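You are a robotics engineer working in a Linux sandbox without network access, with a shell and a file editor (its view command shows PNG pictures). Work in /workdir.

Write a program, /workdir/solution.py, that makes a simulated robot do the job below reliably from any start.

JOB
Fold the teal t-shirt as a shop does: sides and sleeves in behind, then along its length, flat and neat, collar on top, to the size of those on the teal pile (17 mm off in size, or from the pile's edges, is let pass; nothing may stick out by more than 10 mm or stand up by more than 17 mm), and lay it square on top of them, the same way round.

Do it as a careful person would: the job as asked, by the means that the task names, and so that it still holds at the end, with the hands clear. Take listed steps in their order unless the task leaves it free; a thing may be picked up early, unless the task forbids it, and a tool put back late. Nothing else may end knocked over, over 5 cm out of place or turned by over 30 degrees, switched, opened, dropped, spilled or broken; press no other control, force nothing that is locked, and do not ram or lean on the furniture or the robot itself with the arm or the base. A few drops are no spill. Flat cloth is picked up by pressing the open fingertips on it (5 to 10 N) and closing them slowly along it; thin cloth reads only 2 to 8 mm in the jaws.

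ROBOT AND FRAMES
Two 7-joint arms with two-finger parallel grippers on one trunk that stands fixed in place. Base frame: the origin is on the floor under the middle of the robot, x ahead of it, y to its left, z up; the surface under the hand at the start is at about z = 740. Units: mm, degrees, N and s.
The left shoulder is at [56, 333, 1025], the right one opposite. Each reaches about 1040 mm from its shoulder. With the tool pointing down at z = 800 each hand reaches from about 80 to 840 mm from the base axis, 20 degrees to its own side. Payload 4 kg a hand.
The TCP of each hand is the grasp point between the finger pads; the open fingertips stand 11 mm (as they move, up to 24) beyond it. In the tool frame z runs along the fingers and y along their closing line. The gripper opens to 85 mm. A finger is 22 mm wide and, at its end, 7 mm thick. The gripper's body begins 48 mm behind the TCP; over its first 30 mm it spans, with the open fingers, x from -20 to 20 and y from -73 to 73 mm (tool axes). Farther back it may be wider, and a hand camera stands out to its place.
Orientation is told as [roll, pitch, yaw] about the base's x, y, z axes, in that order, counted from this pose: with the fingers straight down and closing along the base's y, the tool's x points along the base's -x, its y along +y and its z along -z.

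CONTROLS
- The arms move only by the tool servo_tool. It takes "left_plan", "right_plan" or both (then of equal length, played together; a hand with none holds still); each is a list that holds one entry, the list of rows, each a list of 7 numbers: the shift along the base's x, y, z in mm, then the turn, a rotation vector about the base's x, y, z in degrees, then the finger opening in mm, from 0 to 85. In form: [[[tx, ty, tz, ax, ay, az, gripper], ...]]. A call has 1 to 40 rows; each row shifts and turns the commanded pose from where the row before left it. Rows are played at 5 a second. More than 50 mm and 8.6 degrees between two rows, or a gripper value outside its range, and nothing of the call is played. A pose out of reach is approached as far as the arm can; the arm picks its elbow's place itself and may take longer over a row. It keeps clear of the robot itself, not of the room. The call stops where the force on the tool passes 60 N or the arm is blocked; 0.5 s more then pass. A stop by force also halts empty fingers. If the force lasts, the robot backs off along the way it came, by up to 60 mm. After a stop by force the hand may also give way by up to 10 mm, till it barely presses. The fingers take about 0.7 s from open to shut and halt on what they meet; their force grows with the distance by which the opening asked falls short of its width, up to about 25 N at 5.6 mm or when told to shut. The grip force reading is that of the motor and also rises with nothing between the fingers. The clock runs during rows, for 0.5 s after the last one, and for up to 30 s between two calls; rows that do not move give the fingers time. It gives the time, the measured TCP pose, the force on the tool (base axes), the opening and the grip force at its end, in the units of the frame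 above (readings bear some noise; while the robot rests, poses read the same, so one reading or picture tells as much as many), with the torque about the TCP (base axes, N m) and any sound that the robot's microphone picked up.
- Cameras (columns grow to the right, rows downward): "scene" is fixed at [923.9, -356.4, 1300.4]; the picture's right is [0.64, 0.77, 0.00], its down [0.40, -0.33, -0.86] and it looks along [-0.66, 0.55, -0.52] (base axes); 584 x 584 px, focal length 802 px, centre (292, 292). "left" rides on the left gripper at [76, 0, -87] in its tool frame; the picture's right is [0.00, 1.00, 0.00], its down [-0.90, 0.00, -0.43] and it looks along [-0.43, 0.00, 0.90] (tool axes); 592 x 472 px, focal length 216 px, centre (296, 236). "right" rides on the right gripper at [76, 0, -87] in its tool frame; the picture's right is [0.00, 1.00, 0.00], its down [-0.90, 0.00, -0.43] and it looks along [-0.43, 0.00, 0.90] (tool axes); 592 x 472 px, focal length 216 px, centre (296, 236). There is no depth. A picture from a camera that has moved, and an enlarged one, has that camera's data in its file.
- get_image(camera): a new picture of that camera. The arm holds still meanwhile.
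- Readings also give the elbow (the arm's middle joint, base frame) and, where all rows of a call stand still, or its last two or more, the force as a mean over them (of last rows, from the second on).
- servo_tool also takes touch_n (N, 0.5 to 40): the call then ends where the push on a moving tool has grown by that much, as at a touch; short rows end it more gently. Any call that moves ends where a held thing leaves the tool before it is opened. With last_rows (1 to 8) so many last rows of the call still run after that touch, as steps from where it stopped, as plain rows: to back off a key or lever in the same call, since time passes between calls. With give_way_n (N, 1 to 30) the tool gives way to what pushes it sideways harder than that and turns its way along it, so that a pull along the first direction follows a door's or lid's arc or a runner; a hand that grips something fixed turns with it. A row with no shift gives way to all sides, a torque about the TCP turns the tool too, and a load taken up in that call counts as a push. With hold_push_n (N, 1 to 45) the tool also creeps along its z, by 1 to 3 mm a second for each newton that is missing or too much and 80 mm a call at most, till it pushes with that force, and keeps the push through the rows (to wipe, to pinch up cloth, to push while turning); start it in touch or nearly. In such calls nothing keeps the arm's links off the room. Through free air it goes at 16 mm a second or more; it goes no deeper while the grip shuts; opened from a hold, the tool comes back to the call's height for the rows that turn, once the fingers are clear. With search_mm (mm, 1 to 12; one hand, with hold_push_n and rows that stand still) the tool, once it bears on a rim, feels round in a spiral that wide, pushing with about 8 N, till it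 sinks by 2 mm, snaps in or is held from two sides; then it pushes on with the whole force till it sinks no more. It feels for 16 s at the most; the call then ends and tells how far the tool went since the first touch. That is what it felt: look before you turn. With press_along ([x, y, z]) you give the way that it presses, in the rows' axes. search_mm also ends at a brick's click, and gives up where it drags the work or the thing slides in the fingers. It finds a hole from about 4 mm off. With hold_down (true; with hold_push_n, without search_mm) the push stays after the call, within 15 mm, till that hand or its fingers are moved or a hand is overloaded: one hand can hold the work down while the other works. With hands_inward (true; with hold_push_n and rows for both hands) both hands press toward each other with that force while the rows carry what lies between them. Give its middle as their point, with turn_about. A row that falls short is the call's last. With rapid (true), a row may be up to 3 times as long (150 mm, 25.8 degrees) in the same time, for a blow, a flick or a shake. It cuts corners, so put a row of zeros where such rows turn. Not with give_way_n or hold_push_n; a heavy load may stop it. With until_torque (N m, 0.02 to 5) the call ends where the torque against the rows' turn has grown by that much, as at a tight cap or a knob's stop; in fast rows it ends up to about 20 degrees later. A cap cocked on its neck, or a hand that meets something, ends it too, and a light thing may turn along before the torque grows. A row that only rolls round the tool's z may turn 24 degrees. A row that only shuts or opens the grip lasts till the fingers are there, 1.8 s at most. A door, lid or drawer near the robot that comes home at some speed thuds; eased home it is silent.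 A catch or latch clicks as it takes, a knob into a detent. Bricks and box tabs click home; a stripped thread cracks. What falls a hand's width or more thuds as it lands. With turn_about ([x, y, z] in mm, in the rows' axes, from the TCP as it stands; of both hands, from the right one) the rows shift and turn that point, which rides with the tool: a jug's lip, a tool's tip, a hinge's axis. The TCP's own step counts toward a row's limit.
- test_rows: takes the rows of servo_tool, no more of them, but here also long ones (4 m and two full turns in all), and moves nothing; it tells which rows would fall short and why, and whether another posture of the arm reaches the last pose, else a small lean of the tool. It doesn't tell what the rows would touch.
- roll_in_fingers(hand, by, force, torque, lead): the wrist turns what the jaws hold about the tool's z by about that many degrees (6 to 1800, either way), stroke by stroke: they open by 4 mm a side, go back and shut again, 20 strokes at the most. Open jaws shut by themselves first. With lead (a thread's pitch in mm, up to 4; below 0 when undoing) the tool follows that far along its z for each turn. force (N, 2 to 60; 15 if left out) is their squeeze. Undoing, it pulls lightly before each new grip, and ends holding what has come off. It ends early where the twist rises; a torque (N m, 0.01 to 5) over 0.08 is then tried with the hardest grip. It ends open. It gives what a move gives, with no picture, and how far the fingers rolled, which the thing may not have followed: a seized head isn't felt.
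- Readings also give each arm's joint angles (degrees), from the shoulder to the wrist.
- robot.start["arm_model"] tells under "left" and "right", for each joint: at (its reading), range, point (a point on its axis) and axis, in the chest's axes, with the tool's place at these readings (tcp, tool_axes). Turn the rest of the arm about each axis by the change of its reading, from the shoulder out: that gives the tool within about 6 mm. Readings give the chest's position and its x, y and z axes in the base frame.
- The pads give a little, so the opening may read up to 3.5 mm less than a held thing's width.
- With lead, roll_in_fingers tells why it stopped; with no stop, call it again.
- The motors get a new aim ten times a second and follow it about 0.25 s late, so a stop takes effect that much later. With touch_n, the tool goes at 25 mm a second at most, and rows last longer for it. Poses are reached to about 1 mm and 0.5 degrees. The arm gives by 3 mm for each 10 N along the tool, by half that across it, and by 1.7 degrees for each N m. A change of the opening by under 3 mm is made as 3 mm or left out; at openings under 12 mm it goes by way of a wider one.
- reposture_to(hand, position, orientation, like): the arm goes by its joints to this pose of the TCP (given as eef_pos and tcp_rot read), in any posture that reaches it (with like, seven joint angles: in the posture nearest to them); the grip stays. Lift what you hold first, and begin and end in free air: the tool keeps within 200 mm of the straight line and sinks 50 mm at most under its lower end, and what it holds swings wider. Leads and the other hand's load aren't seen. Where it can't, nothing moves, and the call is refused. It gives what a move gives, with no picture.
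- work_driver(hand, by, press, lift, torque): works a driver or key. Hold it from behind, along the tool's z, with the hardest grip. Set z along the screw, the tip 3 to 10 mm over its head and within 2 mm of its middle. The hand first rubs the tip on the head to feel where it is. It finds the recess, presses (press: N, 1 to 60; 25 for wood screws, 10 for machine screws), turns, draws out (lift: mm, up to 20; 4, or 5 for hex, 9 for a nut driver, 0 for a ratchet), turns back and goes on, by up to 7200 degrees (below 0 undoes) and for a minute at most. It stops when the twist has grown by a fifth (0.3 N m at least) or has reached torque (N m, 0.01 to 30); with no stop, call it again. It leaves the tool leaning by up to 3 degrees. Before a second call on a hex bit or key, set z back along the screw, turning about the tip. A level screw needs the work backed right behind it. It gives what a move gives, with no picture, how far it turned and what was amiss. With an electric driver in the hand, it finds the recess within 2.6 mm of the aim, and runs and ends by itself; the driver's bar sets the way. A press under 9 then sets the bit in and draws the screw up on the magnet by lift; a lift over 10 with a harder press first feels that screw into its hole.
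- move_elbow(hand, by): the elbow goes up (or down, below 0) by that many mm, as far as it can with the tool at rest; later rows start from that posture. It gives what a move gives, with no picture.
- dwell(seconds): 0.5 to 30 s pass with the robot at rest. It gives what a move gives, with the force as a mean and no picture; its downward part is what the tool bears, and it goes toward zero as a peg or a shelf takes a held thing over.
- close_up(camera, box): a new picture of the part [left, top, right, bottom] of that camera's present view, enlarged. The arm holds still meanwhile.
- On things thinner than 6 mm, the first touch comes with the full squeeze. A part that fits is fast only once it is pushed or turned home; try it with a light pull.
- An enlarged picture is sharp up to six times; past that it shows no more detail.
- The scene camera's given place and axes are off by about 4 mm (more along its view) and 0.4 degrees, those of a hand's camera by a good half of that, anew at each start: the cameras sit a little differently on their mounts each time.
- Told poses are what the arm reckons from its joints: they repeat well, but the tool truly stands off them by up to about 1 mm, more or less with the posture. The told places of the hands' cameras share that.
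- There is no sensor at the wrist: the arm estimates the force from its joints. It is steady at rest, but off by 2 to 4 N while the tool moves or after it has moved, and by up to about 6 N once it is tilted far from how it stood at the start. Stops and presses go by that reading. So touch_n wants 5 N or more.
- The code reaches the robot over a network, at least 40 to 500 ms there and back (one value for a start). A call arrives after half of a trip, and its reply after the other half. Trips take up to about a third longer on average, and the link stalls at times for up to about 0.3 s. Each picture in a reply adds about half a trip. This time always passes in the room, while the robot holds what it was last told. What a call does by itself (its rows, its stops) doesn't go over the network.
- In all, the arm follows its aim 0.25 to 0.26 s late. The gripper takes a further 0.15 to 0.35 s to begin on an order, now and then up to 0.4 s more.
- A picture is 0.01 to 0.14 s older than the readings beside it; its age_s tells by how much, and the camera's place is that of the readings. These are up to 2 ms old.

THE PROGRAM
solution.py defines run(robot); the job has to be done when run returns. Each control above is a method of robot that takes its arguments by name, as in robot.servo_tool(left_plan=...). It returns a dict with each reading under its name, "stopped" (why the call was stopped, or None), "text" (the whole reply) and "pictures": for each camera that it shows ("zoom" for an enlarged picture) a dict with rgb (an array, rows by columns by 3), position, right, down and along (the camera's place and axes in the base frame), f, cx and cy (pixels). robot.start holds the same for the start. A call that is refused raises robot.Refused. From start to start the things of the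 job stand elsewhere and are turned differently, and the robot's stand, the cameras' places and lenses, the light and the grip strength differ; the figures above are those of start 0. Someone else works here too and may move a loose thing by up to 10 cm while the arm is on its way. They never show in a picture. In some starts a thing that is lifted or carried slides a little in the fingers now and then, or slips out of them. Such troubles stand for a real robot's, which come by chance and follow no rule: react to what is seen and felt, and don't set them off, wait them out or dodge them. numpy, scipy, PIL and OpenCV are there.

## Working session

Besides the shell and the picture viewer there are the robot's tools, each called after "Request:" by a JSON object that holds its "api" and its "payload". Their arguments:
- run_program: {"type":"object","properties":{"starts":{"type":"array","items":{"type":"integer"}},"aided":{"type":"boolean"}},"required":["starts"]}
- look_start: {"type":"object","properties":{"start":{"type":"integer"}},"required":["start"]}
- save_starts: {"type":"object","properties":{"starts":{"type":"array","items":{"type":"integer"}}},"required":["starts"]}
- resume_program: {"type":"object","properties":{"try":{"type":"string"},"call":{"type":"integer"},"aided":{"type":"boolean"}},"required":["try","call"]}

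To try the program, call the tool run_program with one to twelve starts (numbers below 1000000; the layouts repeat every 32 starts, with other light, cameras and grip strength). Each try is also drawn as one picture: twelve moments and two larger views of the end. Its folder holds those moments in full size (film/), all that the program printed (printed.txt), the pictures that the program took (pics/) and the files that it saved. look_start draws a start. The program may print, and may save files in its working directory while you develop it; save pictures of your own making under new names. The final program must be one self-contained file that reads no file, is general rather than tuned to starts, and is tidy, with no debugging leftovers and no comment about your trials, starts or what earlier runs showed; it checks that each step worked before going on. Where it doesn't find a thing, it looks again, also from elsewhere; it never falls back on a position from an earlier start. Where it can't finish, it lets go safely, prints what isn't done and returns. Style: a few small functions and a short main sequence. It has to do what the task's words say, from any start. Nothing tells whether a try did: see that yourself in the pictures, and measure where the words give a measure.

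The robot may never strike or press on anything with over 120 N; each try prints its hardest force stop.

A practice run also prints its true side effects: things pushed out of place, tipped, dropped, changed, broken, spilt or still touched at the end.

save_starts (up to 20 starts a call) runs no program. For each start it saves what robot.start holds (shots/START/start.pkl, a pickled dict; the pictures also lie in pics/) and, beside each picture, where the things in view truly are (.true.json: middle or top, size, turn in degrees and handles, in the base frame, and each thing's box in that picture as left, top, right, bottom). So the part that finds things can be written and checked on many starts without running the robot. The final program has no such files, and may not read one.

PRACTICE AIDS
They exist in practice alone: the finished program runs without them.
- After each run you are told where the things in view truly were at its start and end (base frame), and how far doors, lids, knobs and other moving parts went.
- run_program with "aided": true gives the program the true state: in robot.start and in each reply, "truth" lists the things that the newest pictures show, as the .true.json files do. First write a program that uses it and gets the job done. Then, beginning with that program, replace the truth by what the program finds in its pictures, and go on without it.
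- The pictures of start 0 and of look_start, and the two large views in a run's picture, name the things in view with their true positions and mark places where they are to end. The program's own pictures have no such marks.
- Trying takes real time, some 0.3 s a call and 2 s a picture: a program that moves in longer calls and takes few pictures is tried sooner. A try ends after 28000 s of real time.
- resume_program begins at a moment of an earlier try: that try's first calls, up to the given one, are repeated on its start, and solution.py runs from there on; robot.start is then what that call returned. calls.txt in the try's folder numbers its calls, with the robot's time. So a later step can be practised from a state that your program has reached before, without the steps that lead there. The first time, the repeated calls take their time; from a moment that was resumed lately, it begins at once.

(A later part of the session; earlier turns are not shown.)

View /tmp/m0.jpg

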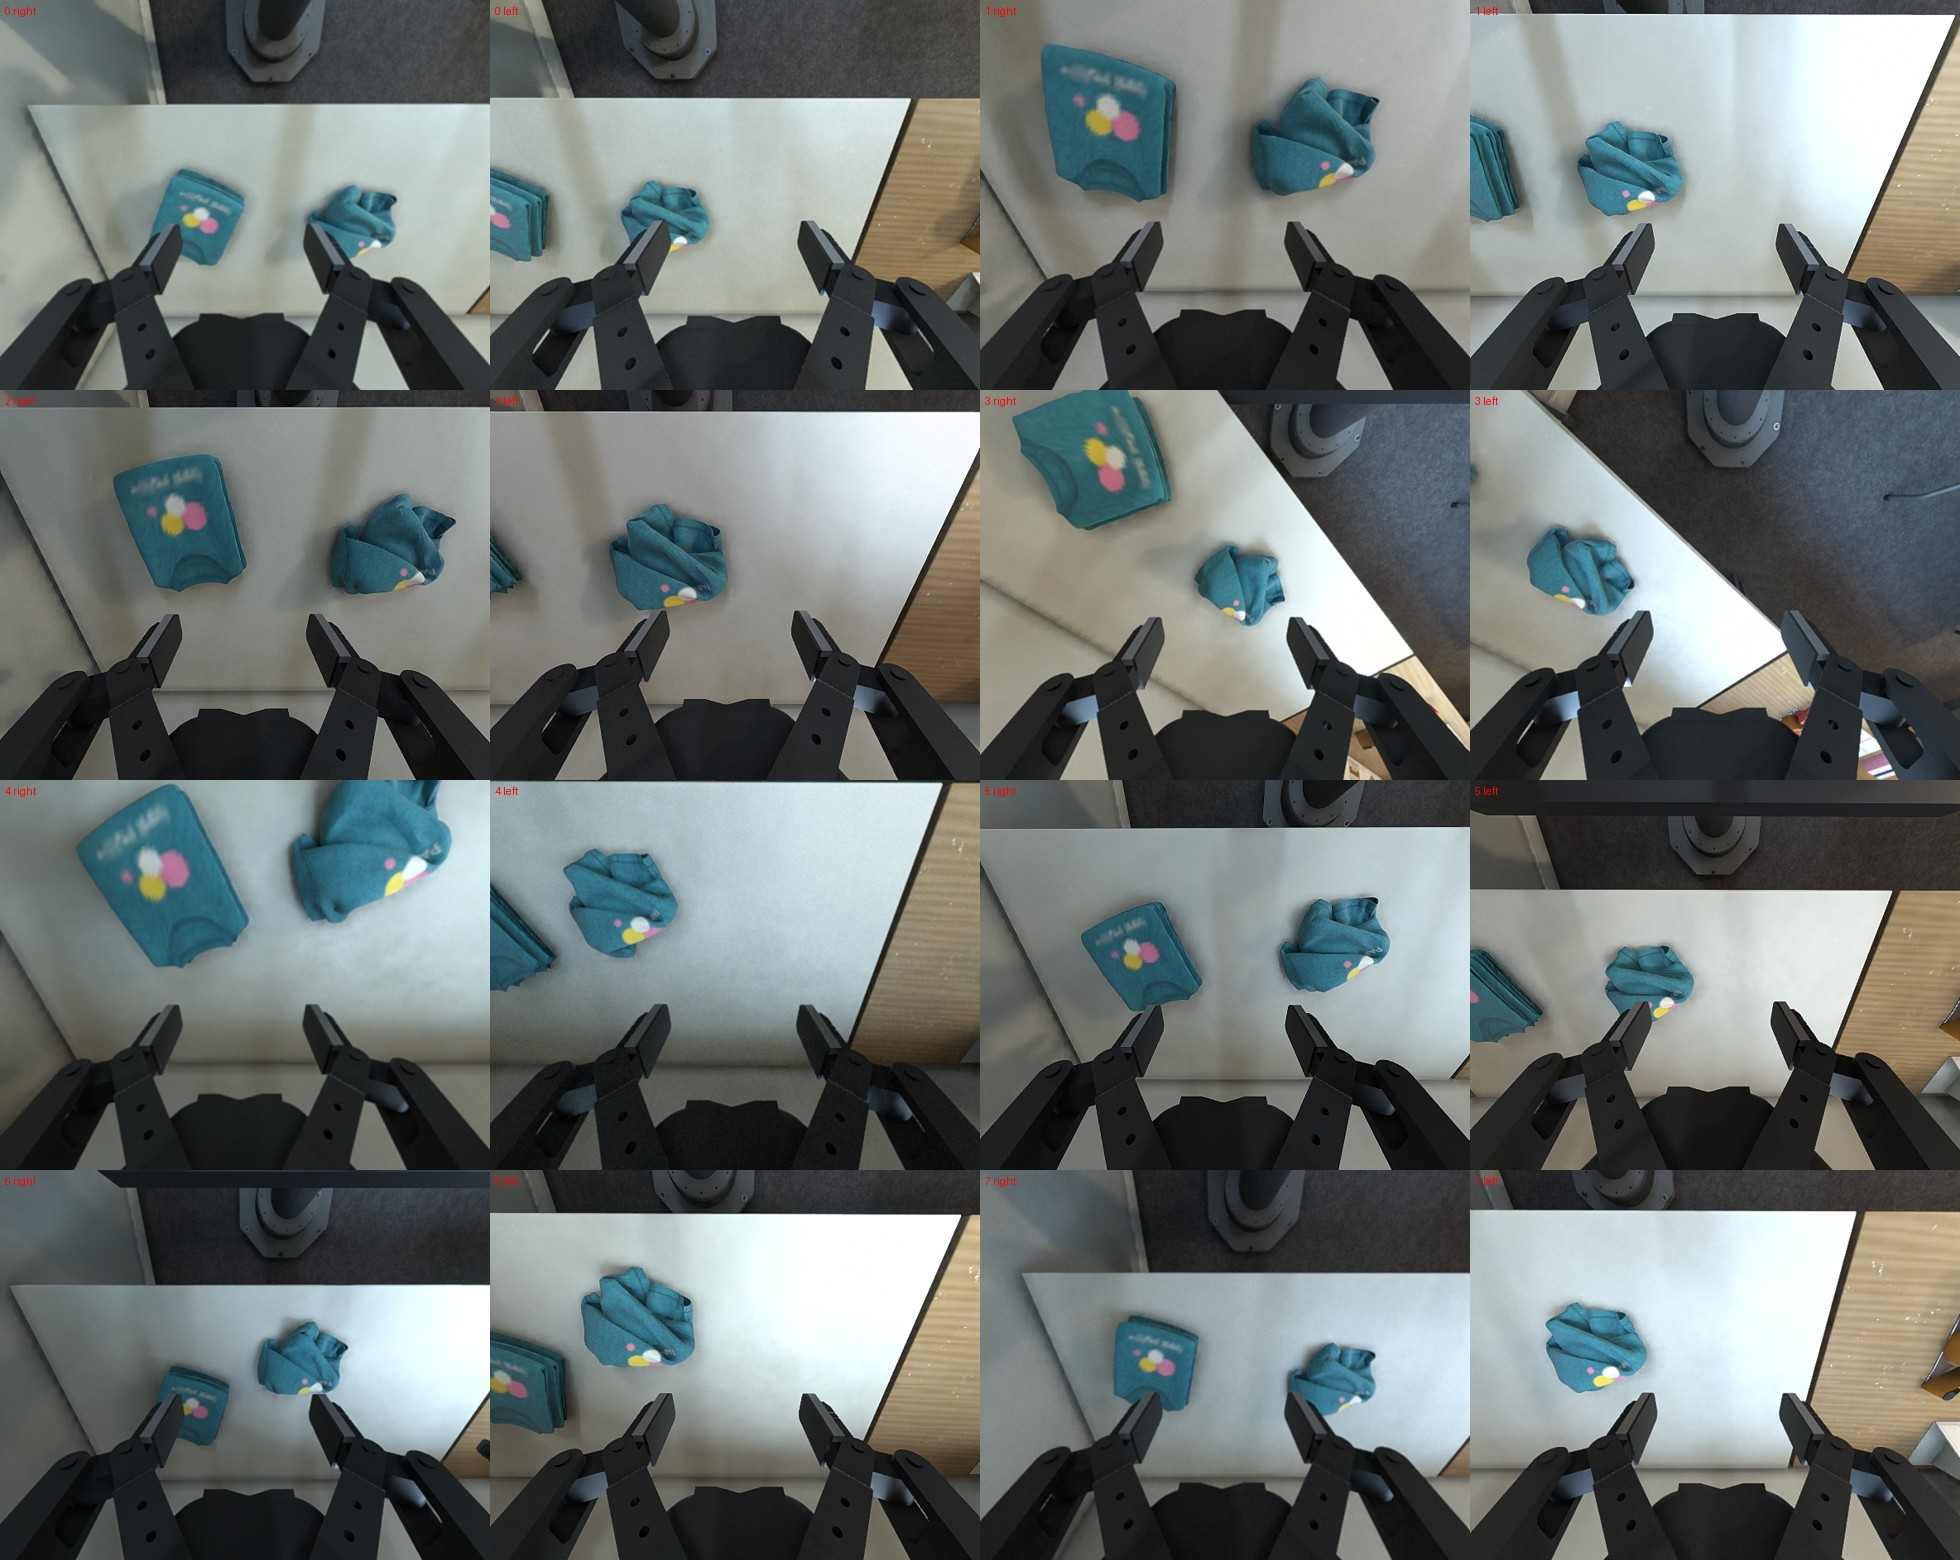

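View /tmp/m1.jpg

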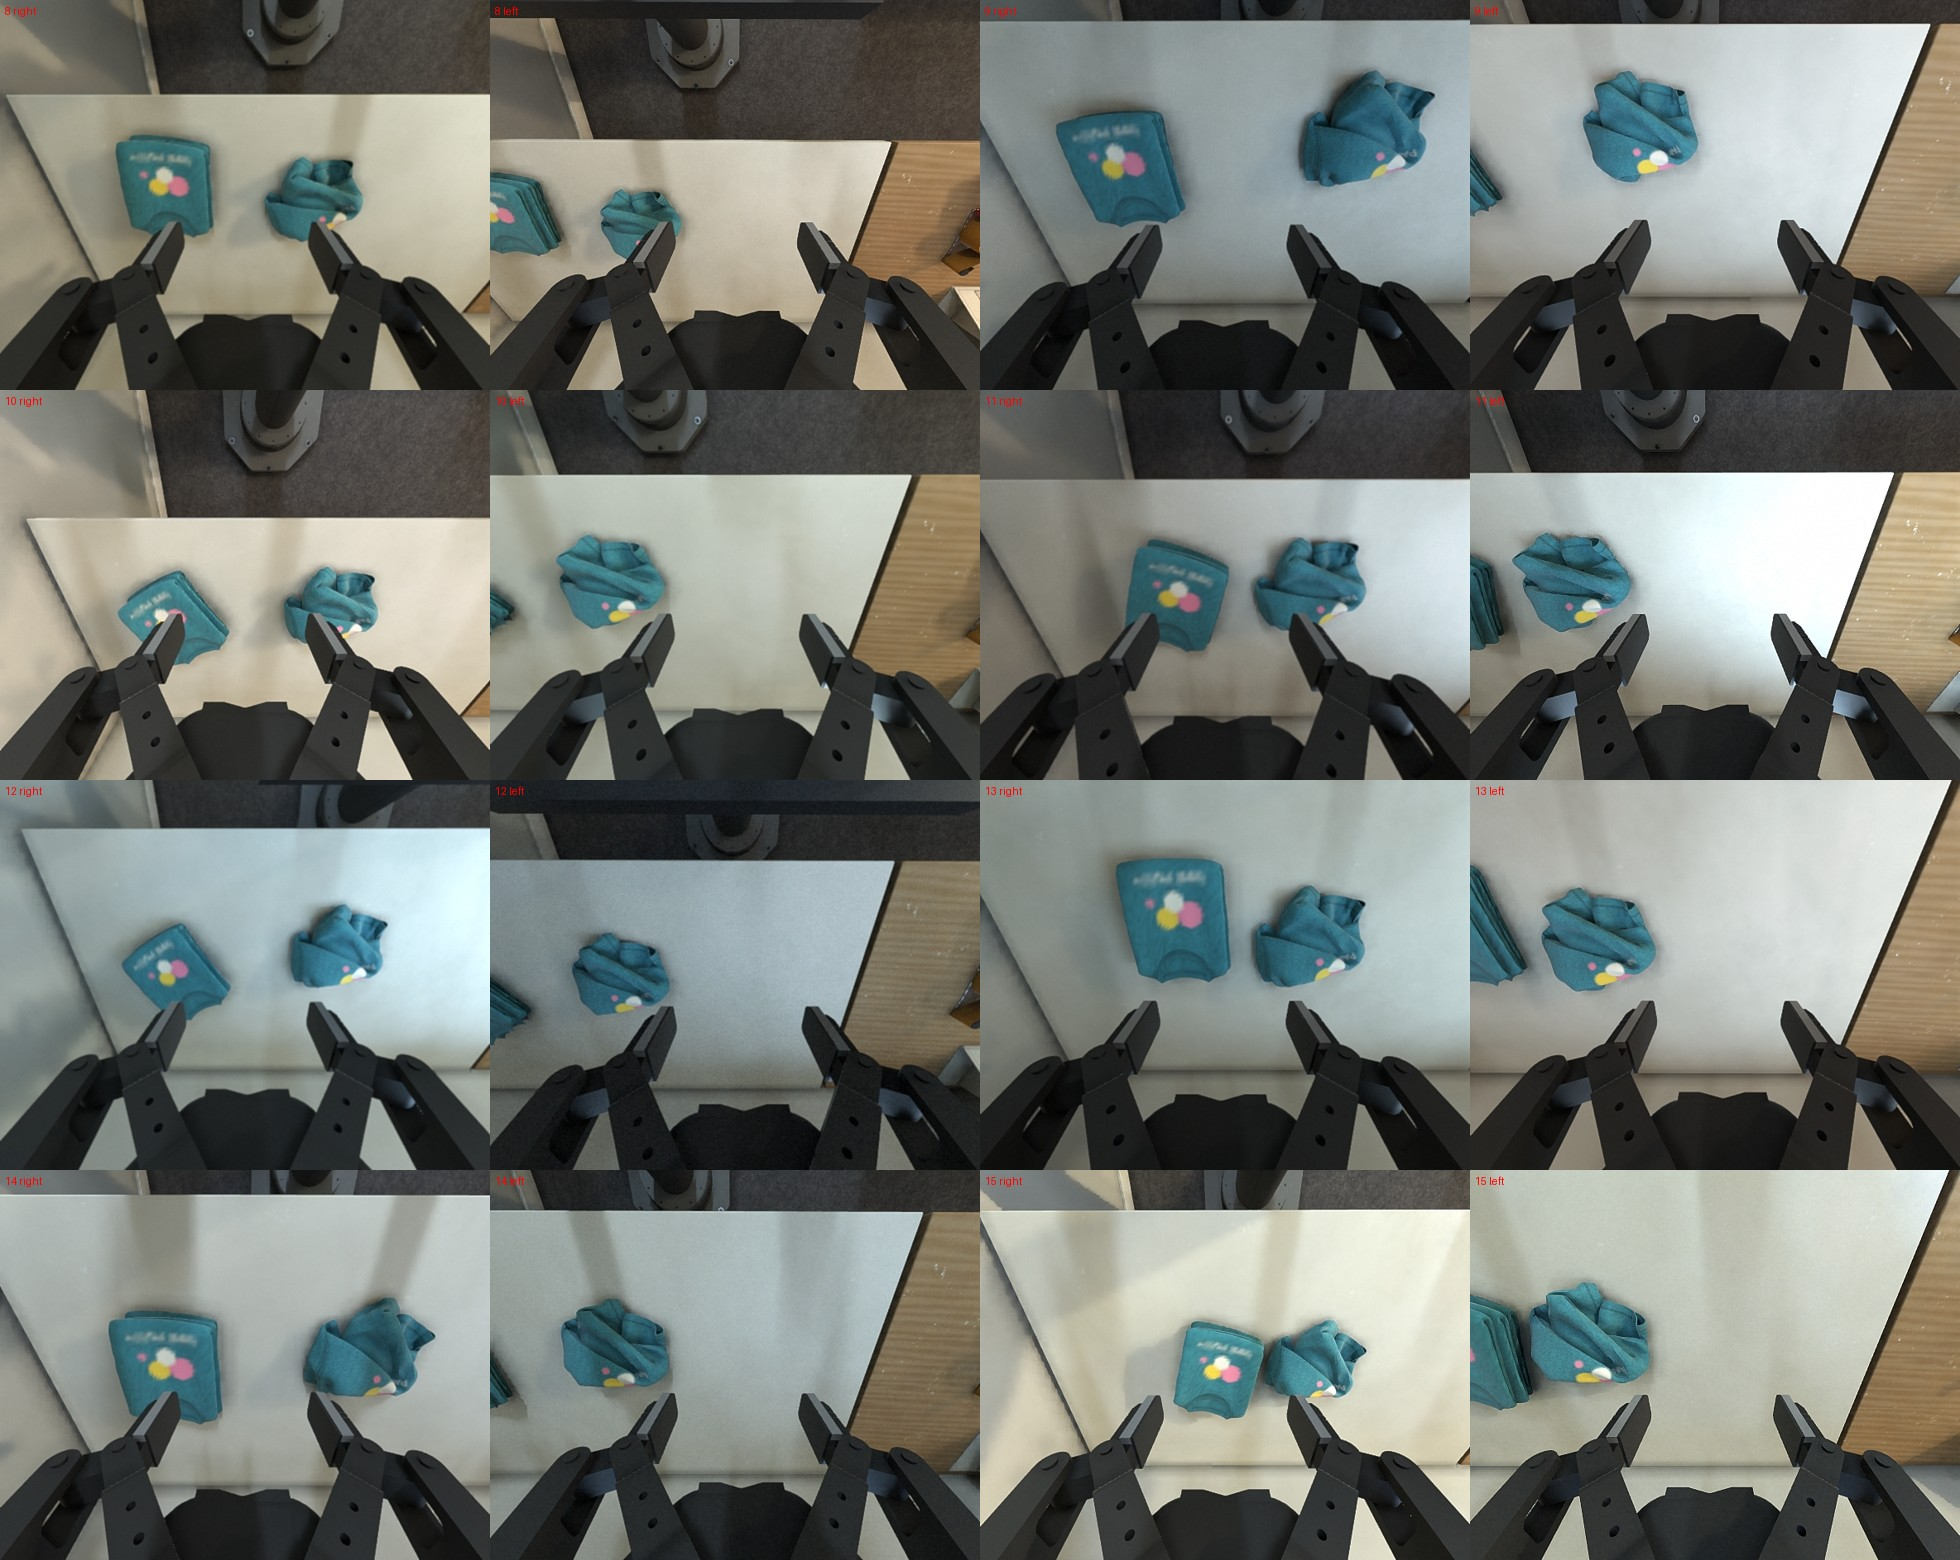

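View /tmp/m2.jpg

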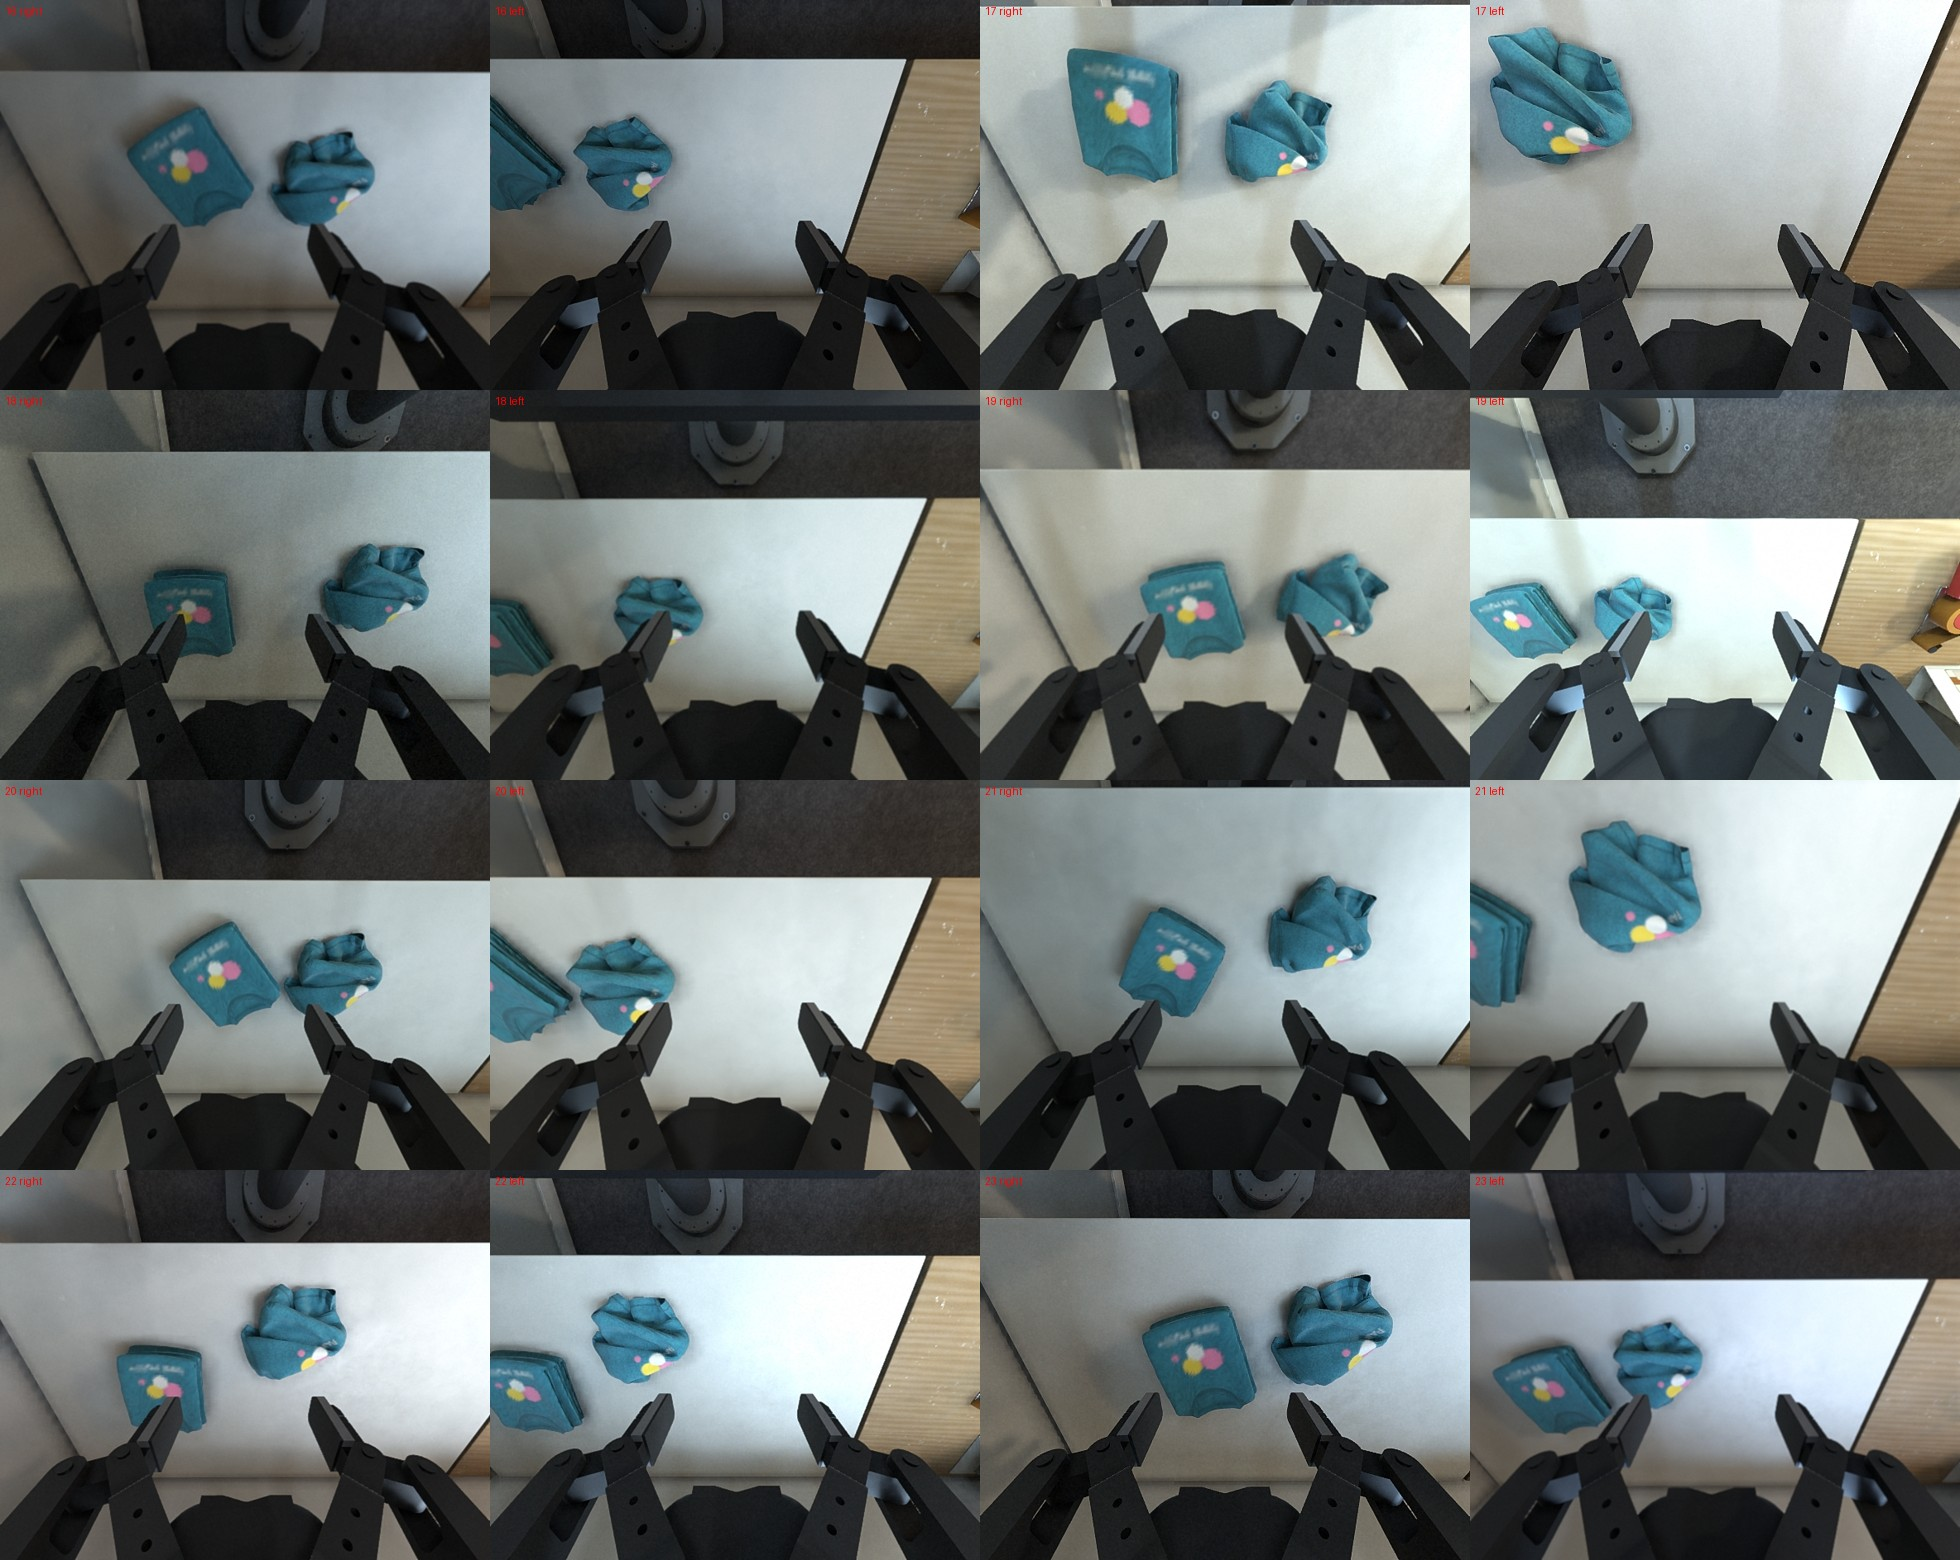

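View /tmp/m3.jpg

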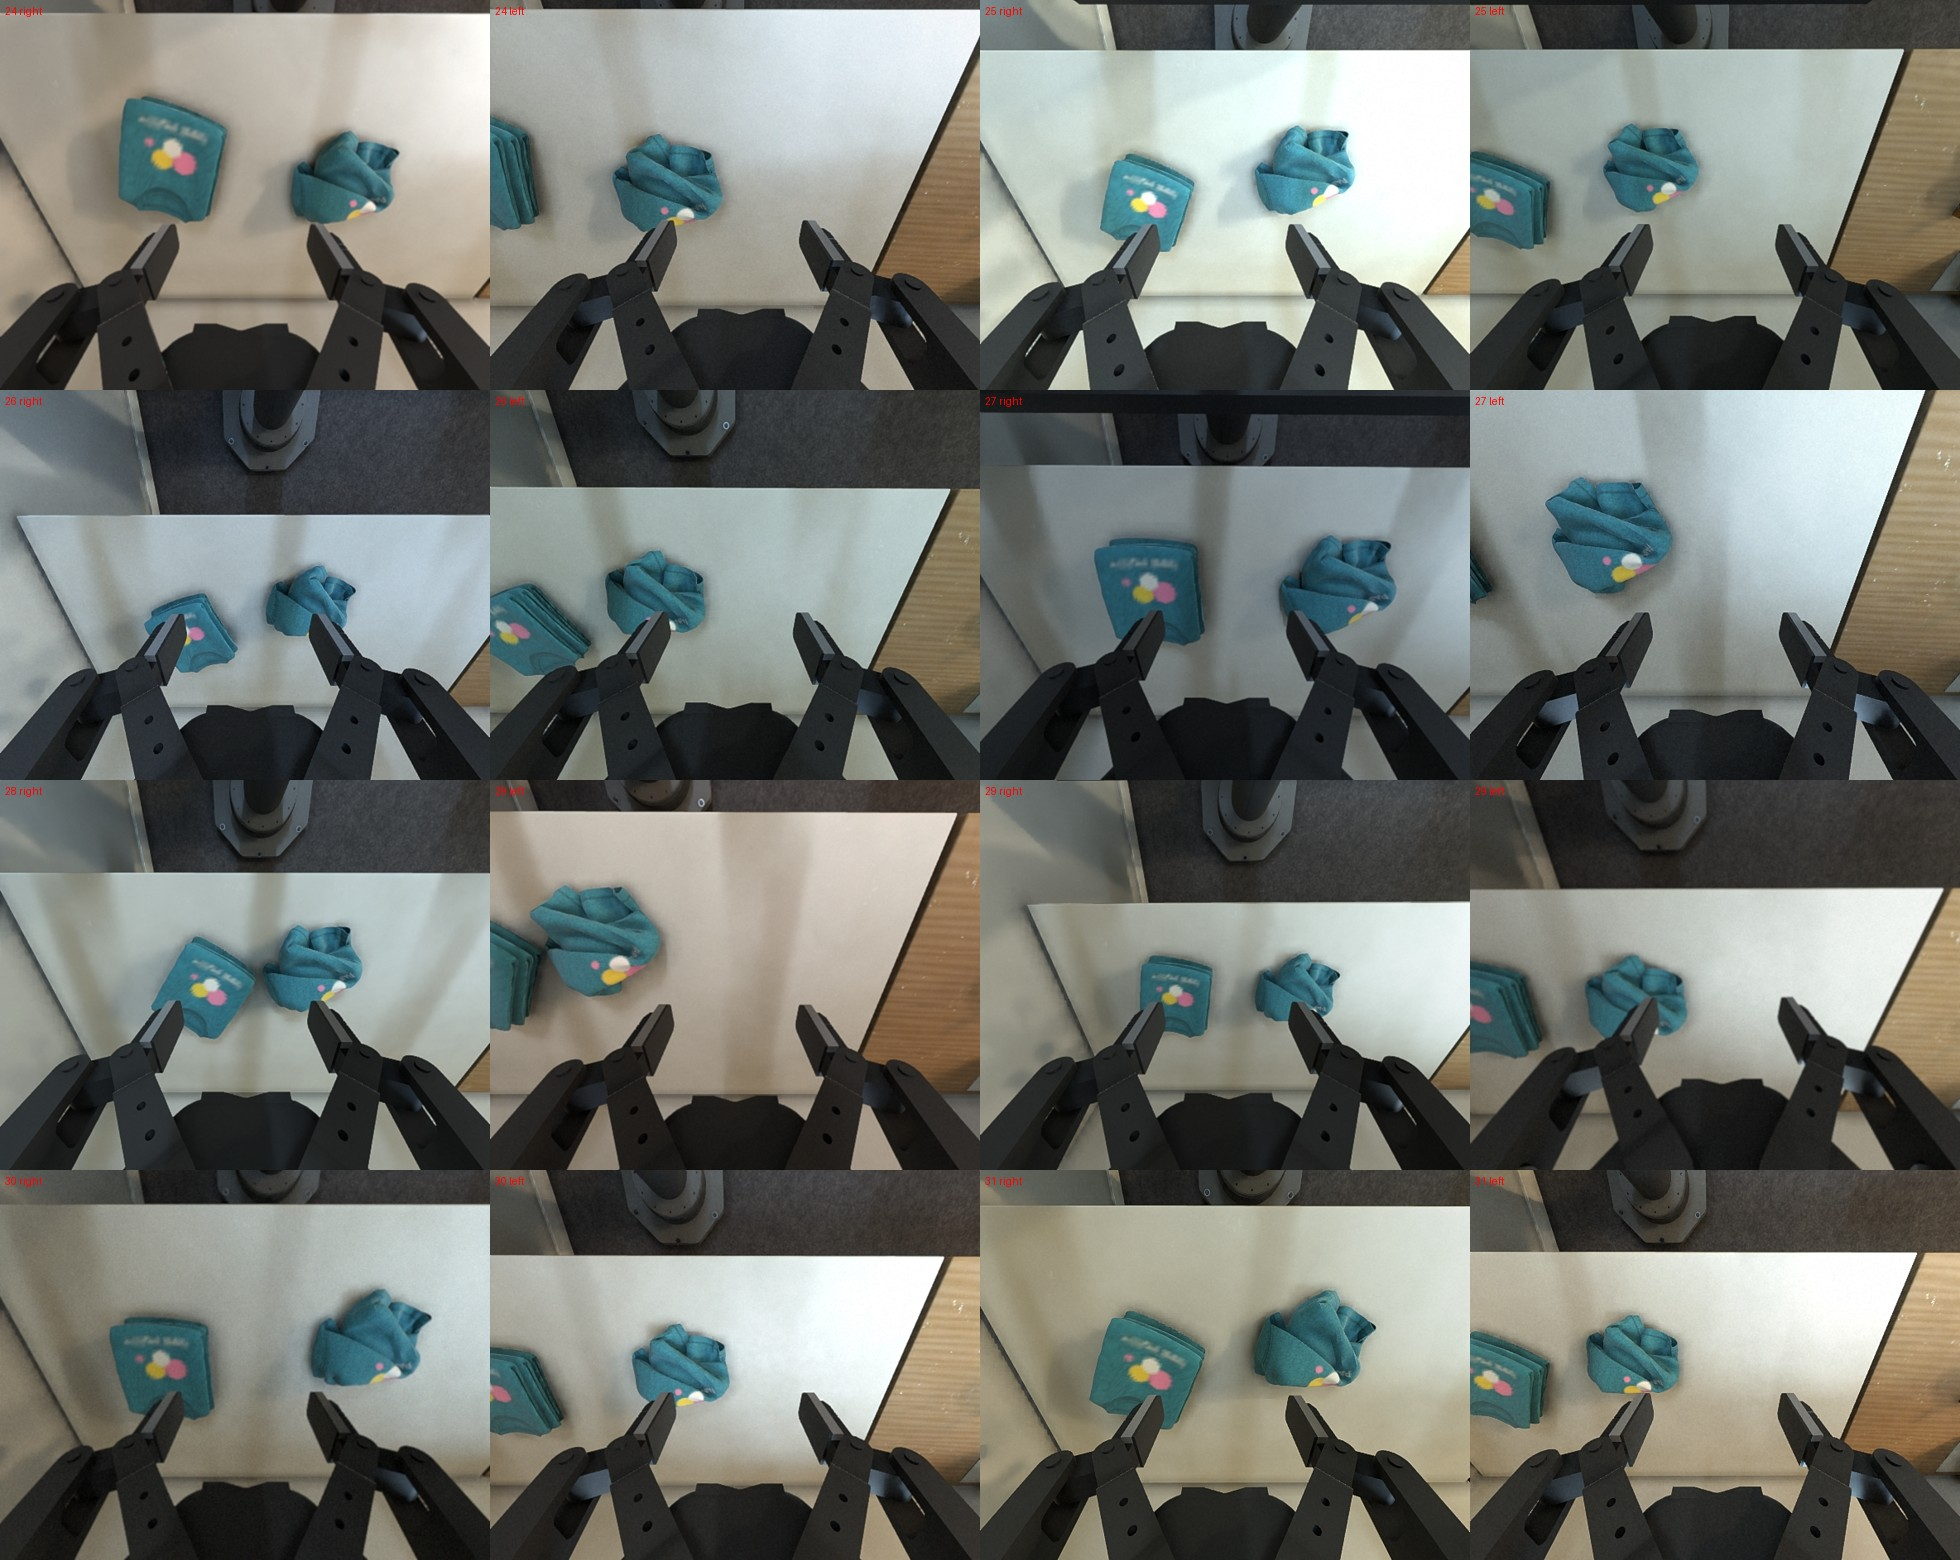

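```bash
mkdir -p /workdir/dev; cd /workdir; cat > dev/tools.py <<'E'
import json,pickle,numpy as np,cv2,glob,os
from PIL import Image
def loadpic(p):
    d=json.load(open(p[:-4]+'.json'))
    d={k:(np.array(v) if isinstance(v,list) else v) for k,v in d.items()}
    d['rgb']=np.array(Image.open(p).convert('RGB'))
    return d
def proj(c,P):
    d=np.asarray(P,float)-c['position']
    z=d@c['along']
    return np.stack([c['cx']+c['f']*(d@c['right'])/z,c['cy']+c['f']*(d@c['down'])/z],-1),z
def back(c,uv,z):
    uv=np.asarray(uv,float)
    r=c['along']+(uv[...,:1]-c['cx'])/c['f']*c['right']+(uv[...,1:]-c['cy'])/c['f']*c['down']
    t=(z-c['position'][2])/r[...,2:]
    return c['position']+t*r
def ortho(c,z=740,xr=(100,1100),yr=(-900,900),res=2.0):
    # picture: up=+x, left=+y
    xs=np.arange(xr[1],xr[0],-res); ys=np.arange(yr[1],yr[0],-res)
    X,Y=np.meshgrid(xs,ys,indexing='ij')
    uv,zz=proj(c,np.stack([X,Y,np.full_like(X,z)],-1))
    uv[zz<=0]=-10
    return cv2.remap(c['rgb'],(uv[...,0]-.5).astype('f'),(uv[...,1]-.5).astype('f'),cv2.INTER_CUBIC)
def grid(im,xr,yr,res,step=100):
    im=im.copy()
    for x in range(int(np.ceil(xr[0]/step))*step,int(xr[1])+1,step):
        r=int((xr[1]-x)/res); cv2.line(im,(0,r),(12,r),(255,0,0),1); cv2.putText(im,str(x),(14,r+4),0,.35,(255,0,0),1)
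        for y in range(int(np.ceil(yr[0]/step))*step,int(yr[1])+1,step):
            cv2.drawMarker(im,(int((yr[1]-y)/res),r),(255,0,0),0,4,1)
    for y in range(int(np.ceil(yr[0]/step))*step,int(yr[1])+1,step):
        cv2.putText(im,str(y),(int((yr[1]-y)/res)-12,10),0,.35,(255,0,0),1)
    return im
def mont(ims,n,path,labels=None):
    h=max(i.shape[0] for i in ims); w=max(i.shape[1] for i in ims)
    R=(len(ims)+n-1)//n
    W=np.zeros((R*h,n*w,3),np.uint8)
    for k,i in enumerate(ims):
        i=np.ascontiguousarray(i)
        if labels: cv2.putText(i,str(labels[k]),(4,i.shape[0]-6),0,.5,(255,0,255),1)
        W[k//n*h:k//n*h+i.shape[0],k%n*w:k%n*w+i.shape[1]]=i
    Image.fromarray(W).save(path,quality=88)
E
cat > /tmp/a.py <<'E'
import sys; sys.path.insert(0,'/workdir/dev')
from tools import *
ims=[]
for s in [0,3,4,18,19,27]:
    a=ortho(loadpic(f'shots/{s}/pics/000_right.png'),xr=(-100,1200),yr=(-1200,1000),res=3.5)
    b=ortho(loadpic(f'shots/{s}/pics/000_left.png'),xr=(-100,1200),yr=(-1200,1000),res=3.5)
    ims.append(grid(np.maximum(a,b),(-100,1200),(-1200,1000),3.5,200))
mont(ims,2,'/tmp/o.jpg',[0,3,4,18,19,27])
E
python3 /tmp/a.py
```

```text
(no output)
```

View /tmp/o.jpg

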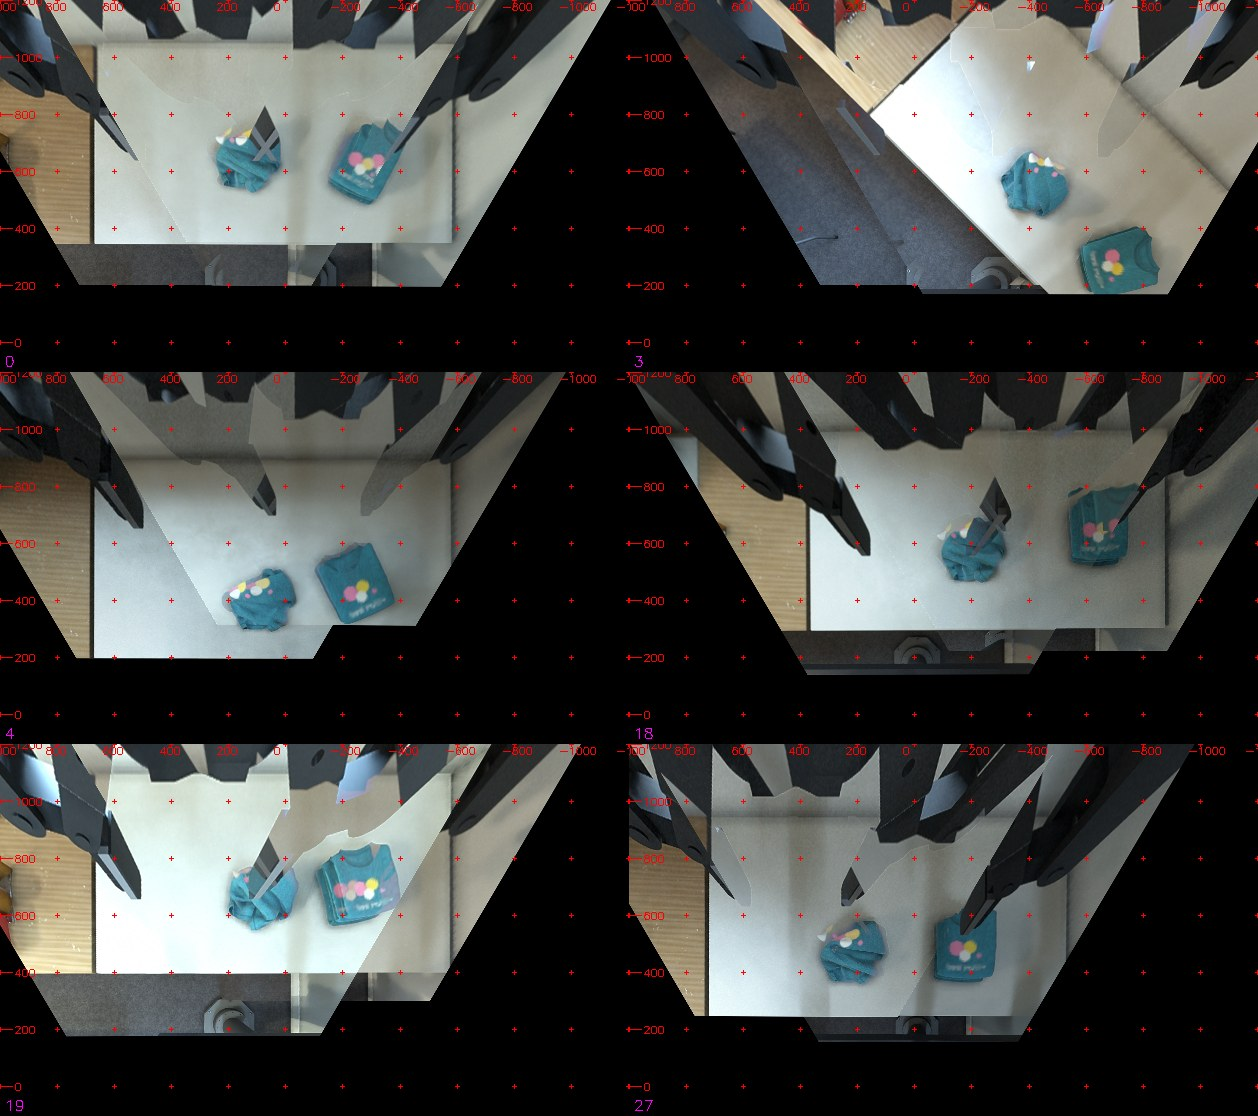

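```bash
cd /workdir; cat > /tmp/a.py <<'E'
import sys; sys.path.insert(0,'/workdir/dev')
from tools import *
S=[1,2,3,4,8,9,12,15,18,21,27,28]
mont([cv2.resize(loadpic(f'shots/{s}/pics/000_scene.png')['rgb'],(400,400),interpolation=cv2.INTER_AREA) for s in S],4,'/tmp/o.jpg',S)
E
python3 /tmp/a.py
```

```text
(no output)
```

View /tmp/o.jpg

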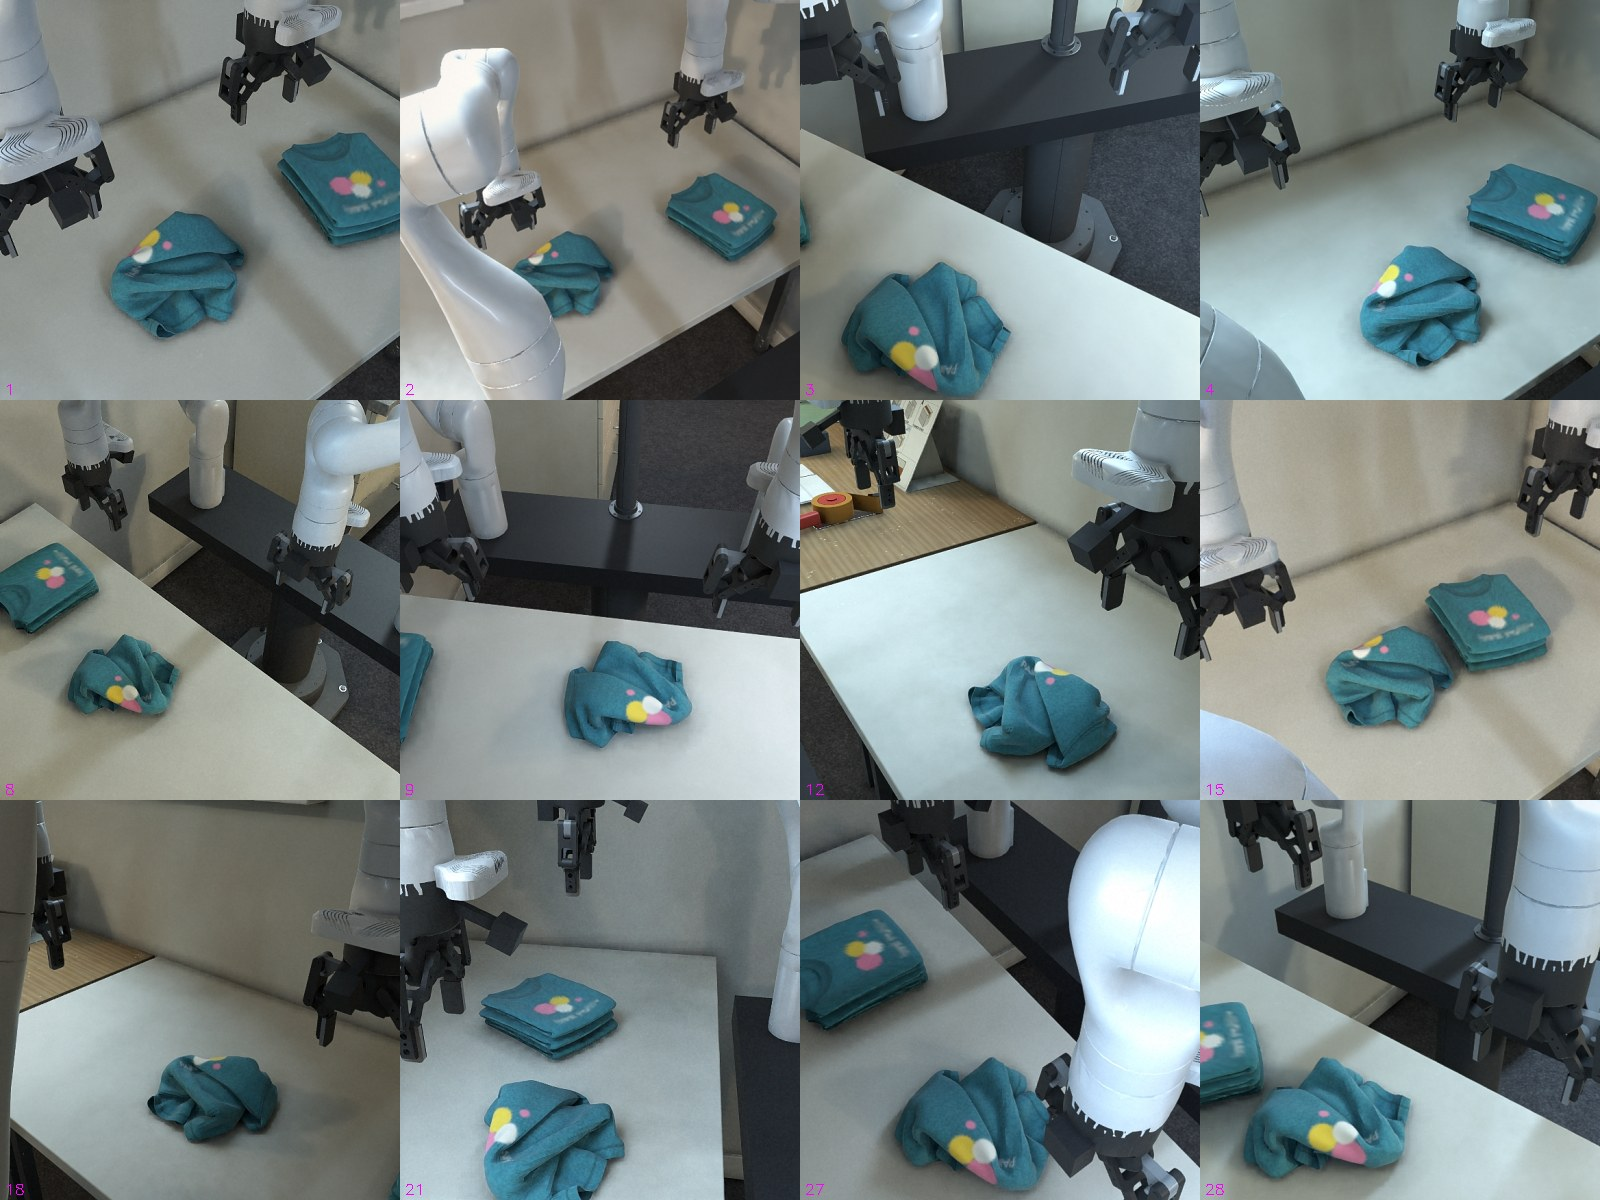

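```bash
cd /workdir; cat > dev/base.py <<'E'
import time
import numpy as np
import cv2
from scipy.spatial.transform import Rotation as Rot

HANDS = ("left", "right")
T0 = time.time()


def rot(roll=0, pitch=0, yaw=0):
    return Rot.from_euler("xyz", [roll, pitch, yaw], degrees=True)


class Bot:
    def __init__(self, robot):
        self.r = robot
        self.s = dict(robot.start)
        self.grip = {h: (85 if self.s[h + "_finger_gap"] > 40 else 0) for h in HANDS}

    def upd(self, rep):
        self.s.update(rep)
        return rep

    def pos(self, h):
        return np.array(self.s[h + "_eef_pos"], float)

    def ori(self, h):
        return rot(*self.s[h + "_tcp_rot"])

    def log(self, tag=""):
        s = self.s
        print(f"[{s['clock']:.1f}|{time.time()-T0:.0f}] {tag}", *(f"{h[0]}:{s[h+'_eef_pos']} {s[h+'_tcp_rot']} F{s[h+'_wrist_force']} g{s[h+'_finger_gap']}/{s[h+'_gripper_force']}" for h in HANDS), "STOP " + str(s["stopped"]) if s["stopped"] else "")

    def path(self, ways, step=40, turn=8, **kw):
        """ways: {hand: [(pos, rot, grip), ...]}, equal length."""
        cur = {h: (self.pos(h), self.ori(h)) for h in ways}
        rows = {h: [] for h in ways}
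        for k in range(len(next(iter(ways.values())))):
            d = {}
            for h in ways:
                p, R, g = ways[h][k]
                p = cur[h][0] if p is None else np.array(p, float)
                R = cur[h][1] if R is None else R
                if g is not None:
                    self.grip[h] = g
                d[h] = (p - cur[h][0], (R * cur[h][1].inv()).as_rotvec(degrees=True))
                cur[h] = (p, R)
            n = int(max(1, *(np.ceil(max(np.linalg.norm(t) / step, np.linalg.norm(a) / turn)) for t, a in d.values())))
            for h in ways:
                rows[h] += [[*map(float, d[h][0] / n), *map(float, d[h][1] / n), float(self.grip[h])]] * n
        n = len(next(iter(rows.values())))
        for i in range(0, n, 40):
            rep = self.upd(self.r.servo_tool(**{h + "_plan": [rows[h][i:i + 40]] for h in rows}, **kw))
            if rep["stopped"]:
                break
        return rep

    def go(self, h, p=None, R=None, g=None, **kw):
        return self.path({h: [(p, R, g)]}, **kw)

    def rows(self, rows, **kw):
        for h in rows:
            self.grip[h] = rows[h][-1][6]
        return self.upd(self.r.servo_tool(**{h + "_plan": [[list(map(float, r)) for r in rows[h]]] for h in rows}, **kw))

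    def pic(self, cam):
        return self.upd(self.r.get_image(camera=cam))["pictures"][cam]

    def zoom(self, cam, box):
        return self.upd(self.r.close_up(camera=cam, box=[int(v) for v in box]))["pictures"]["zoom"]


def proj(c, P):
    d = np.asarray(P, float) - c["position"]
    z = d @ c["along"]
    return np.stack([c["cx"] + c["f"] * (d @ c["right"]) / z, c["cy"] + c["f"] * (d @ c["down"]) / z], -1)


def zoom_at(b, cam, pic, P, r):
    uv = proj(pic, P)
    k = r * pic["f"] / ((np.array(P) - pic["position"]) @ pic["along"])
    H, W = pic["rgb"].shape[:2]
    return b.zoom(cam, [max(0, uv[0] - k), max(0, uv[1] - k), min(W, uv[0] + k), min(H, uv[1] + k)])
E
cat > dev/e1.py <<'E'


def run(robot):
    b = Bot(robot)
    T = {t["name"] + str(t["centre"][2]): t for t in robot.start["truth"]}
    heap = np.array([t for t in robot.start["truth"] if t["name"] == "teal t-shirt"][0]["centre"])
    pile = np.array([t for t in robot.start["truth"] if t["name"] != "teal t-shirt"][0]["centre"])
    b.log("start")
    rep = b.path({"left": [([heap[0] + 76, heap[1], 1000], rot(), 85)], "right": [([pile[0] + 76, pile[1], 1000], rot(), 85)]})
    b.log("over")
    print(rep["text"], rep.keys(), rep["pictures"].keys())
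    p = b.pic("left"); b.log("pic")
    z = zoom_at(b, "left", p, heap, 150); b.log("zoom"); print(z["rgb"].shape, z["f"], z["cx"], z["cy"])
    p = b.pic("right")
    zoom_at(b, "right", p, pile, 160)
    b.go("left", [heap[0], heap[1] + 250, 790]); b.log("down")
    rep = b.go("left", [heap[0], heap[1] + 250, 735], touch_n=6, step=5); b.log("touch"); print(rep["text"])
    b.go("left", [heap[0], heap[1] + 250, 880]); b.log("up")
    b.go("left", [heap[0], heap[1], 880]); b.log("over heap")
    rep = b.go("left", [heap[0], heap[1], 790], step=15); b.log("in heap")
    b.pic("left")
    rep = b.rows({"left": [[0] * 6 + [0]]}); b.log("shut"); print(rep["text"])
    b.path({"left": [([heap[0], heap[1] + 100, 1300], rot(), 0)], "right": [([heap[0], heap[1] - 350, 1050], rot(0, -40, 90), 85)]}); b.log("lift")
    print(b.s["text"])
    b.pic("right"); b.pic("left"); b.pic("scene")
E
cat dev/base.py dev/e1.py > solution.py
```

```text
(no output)
```

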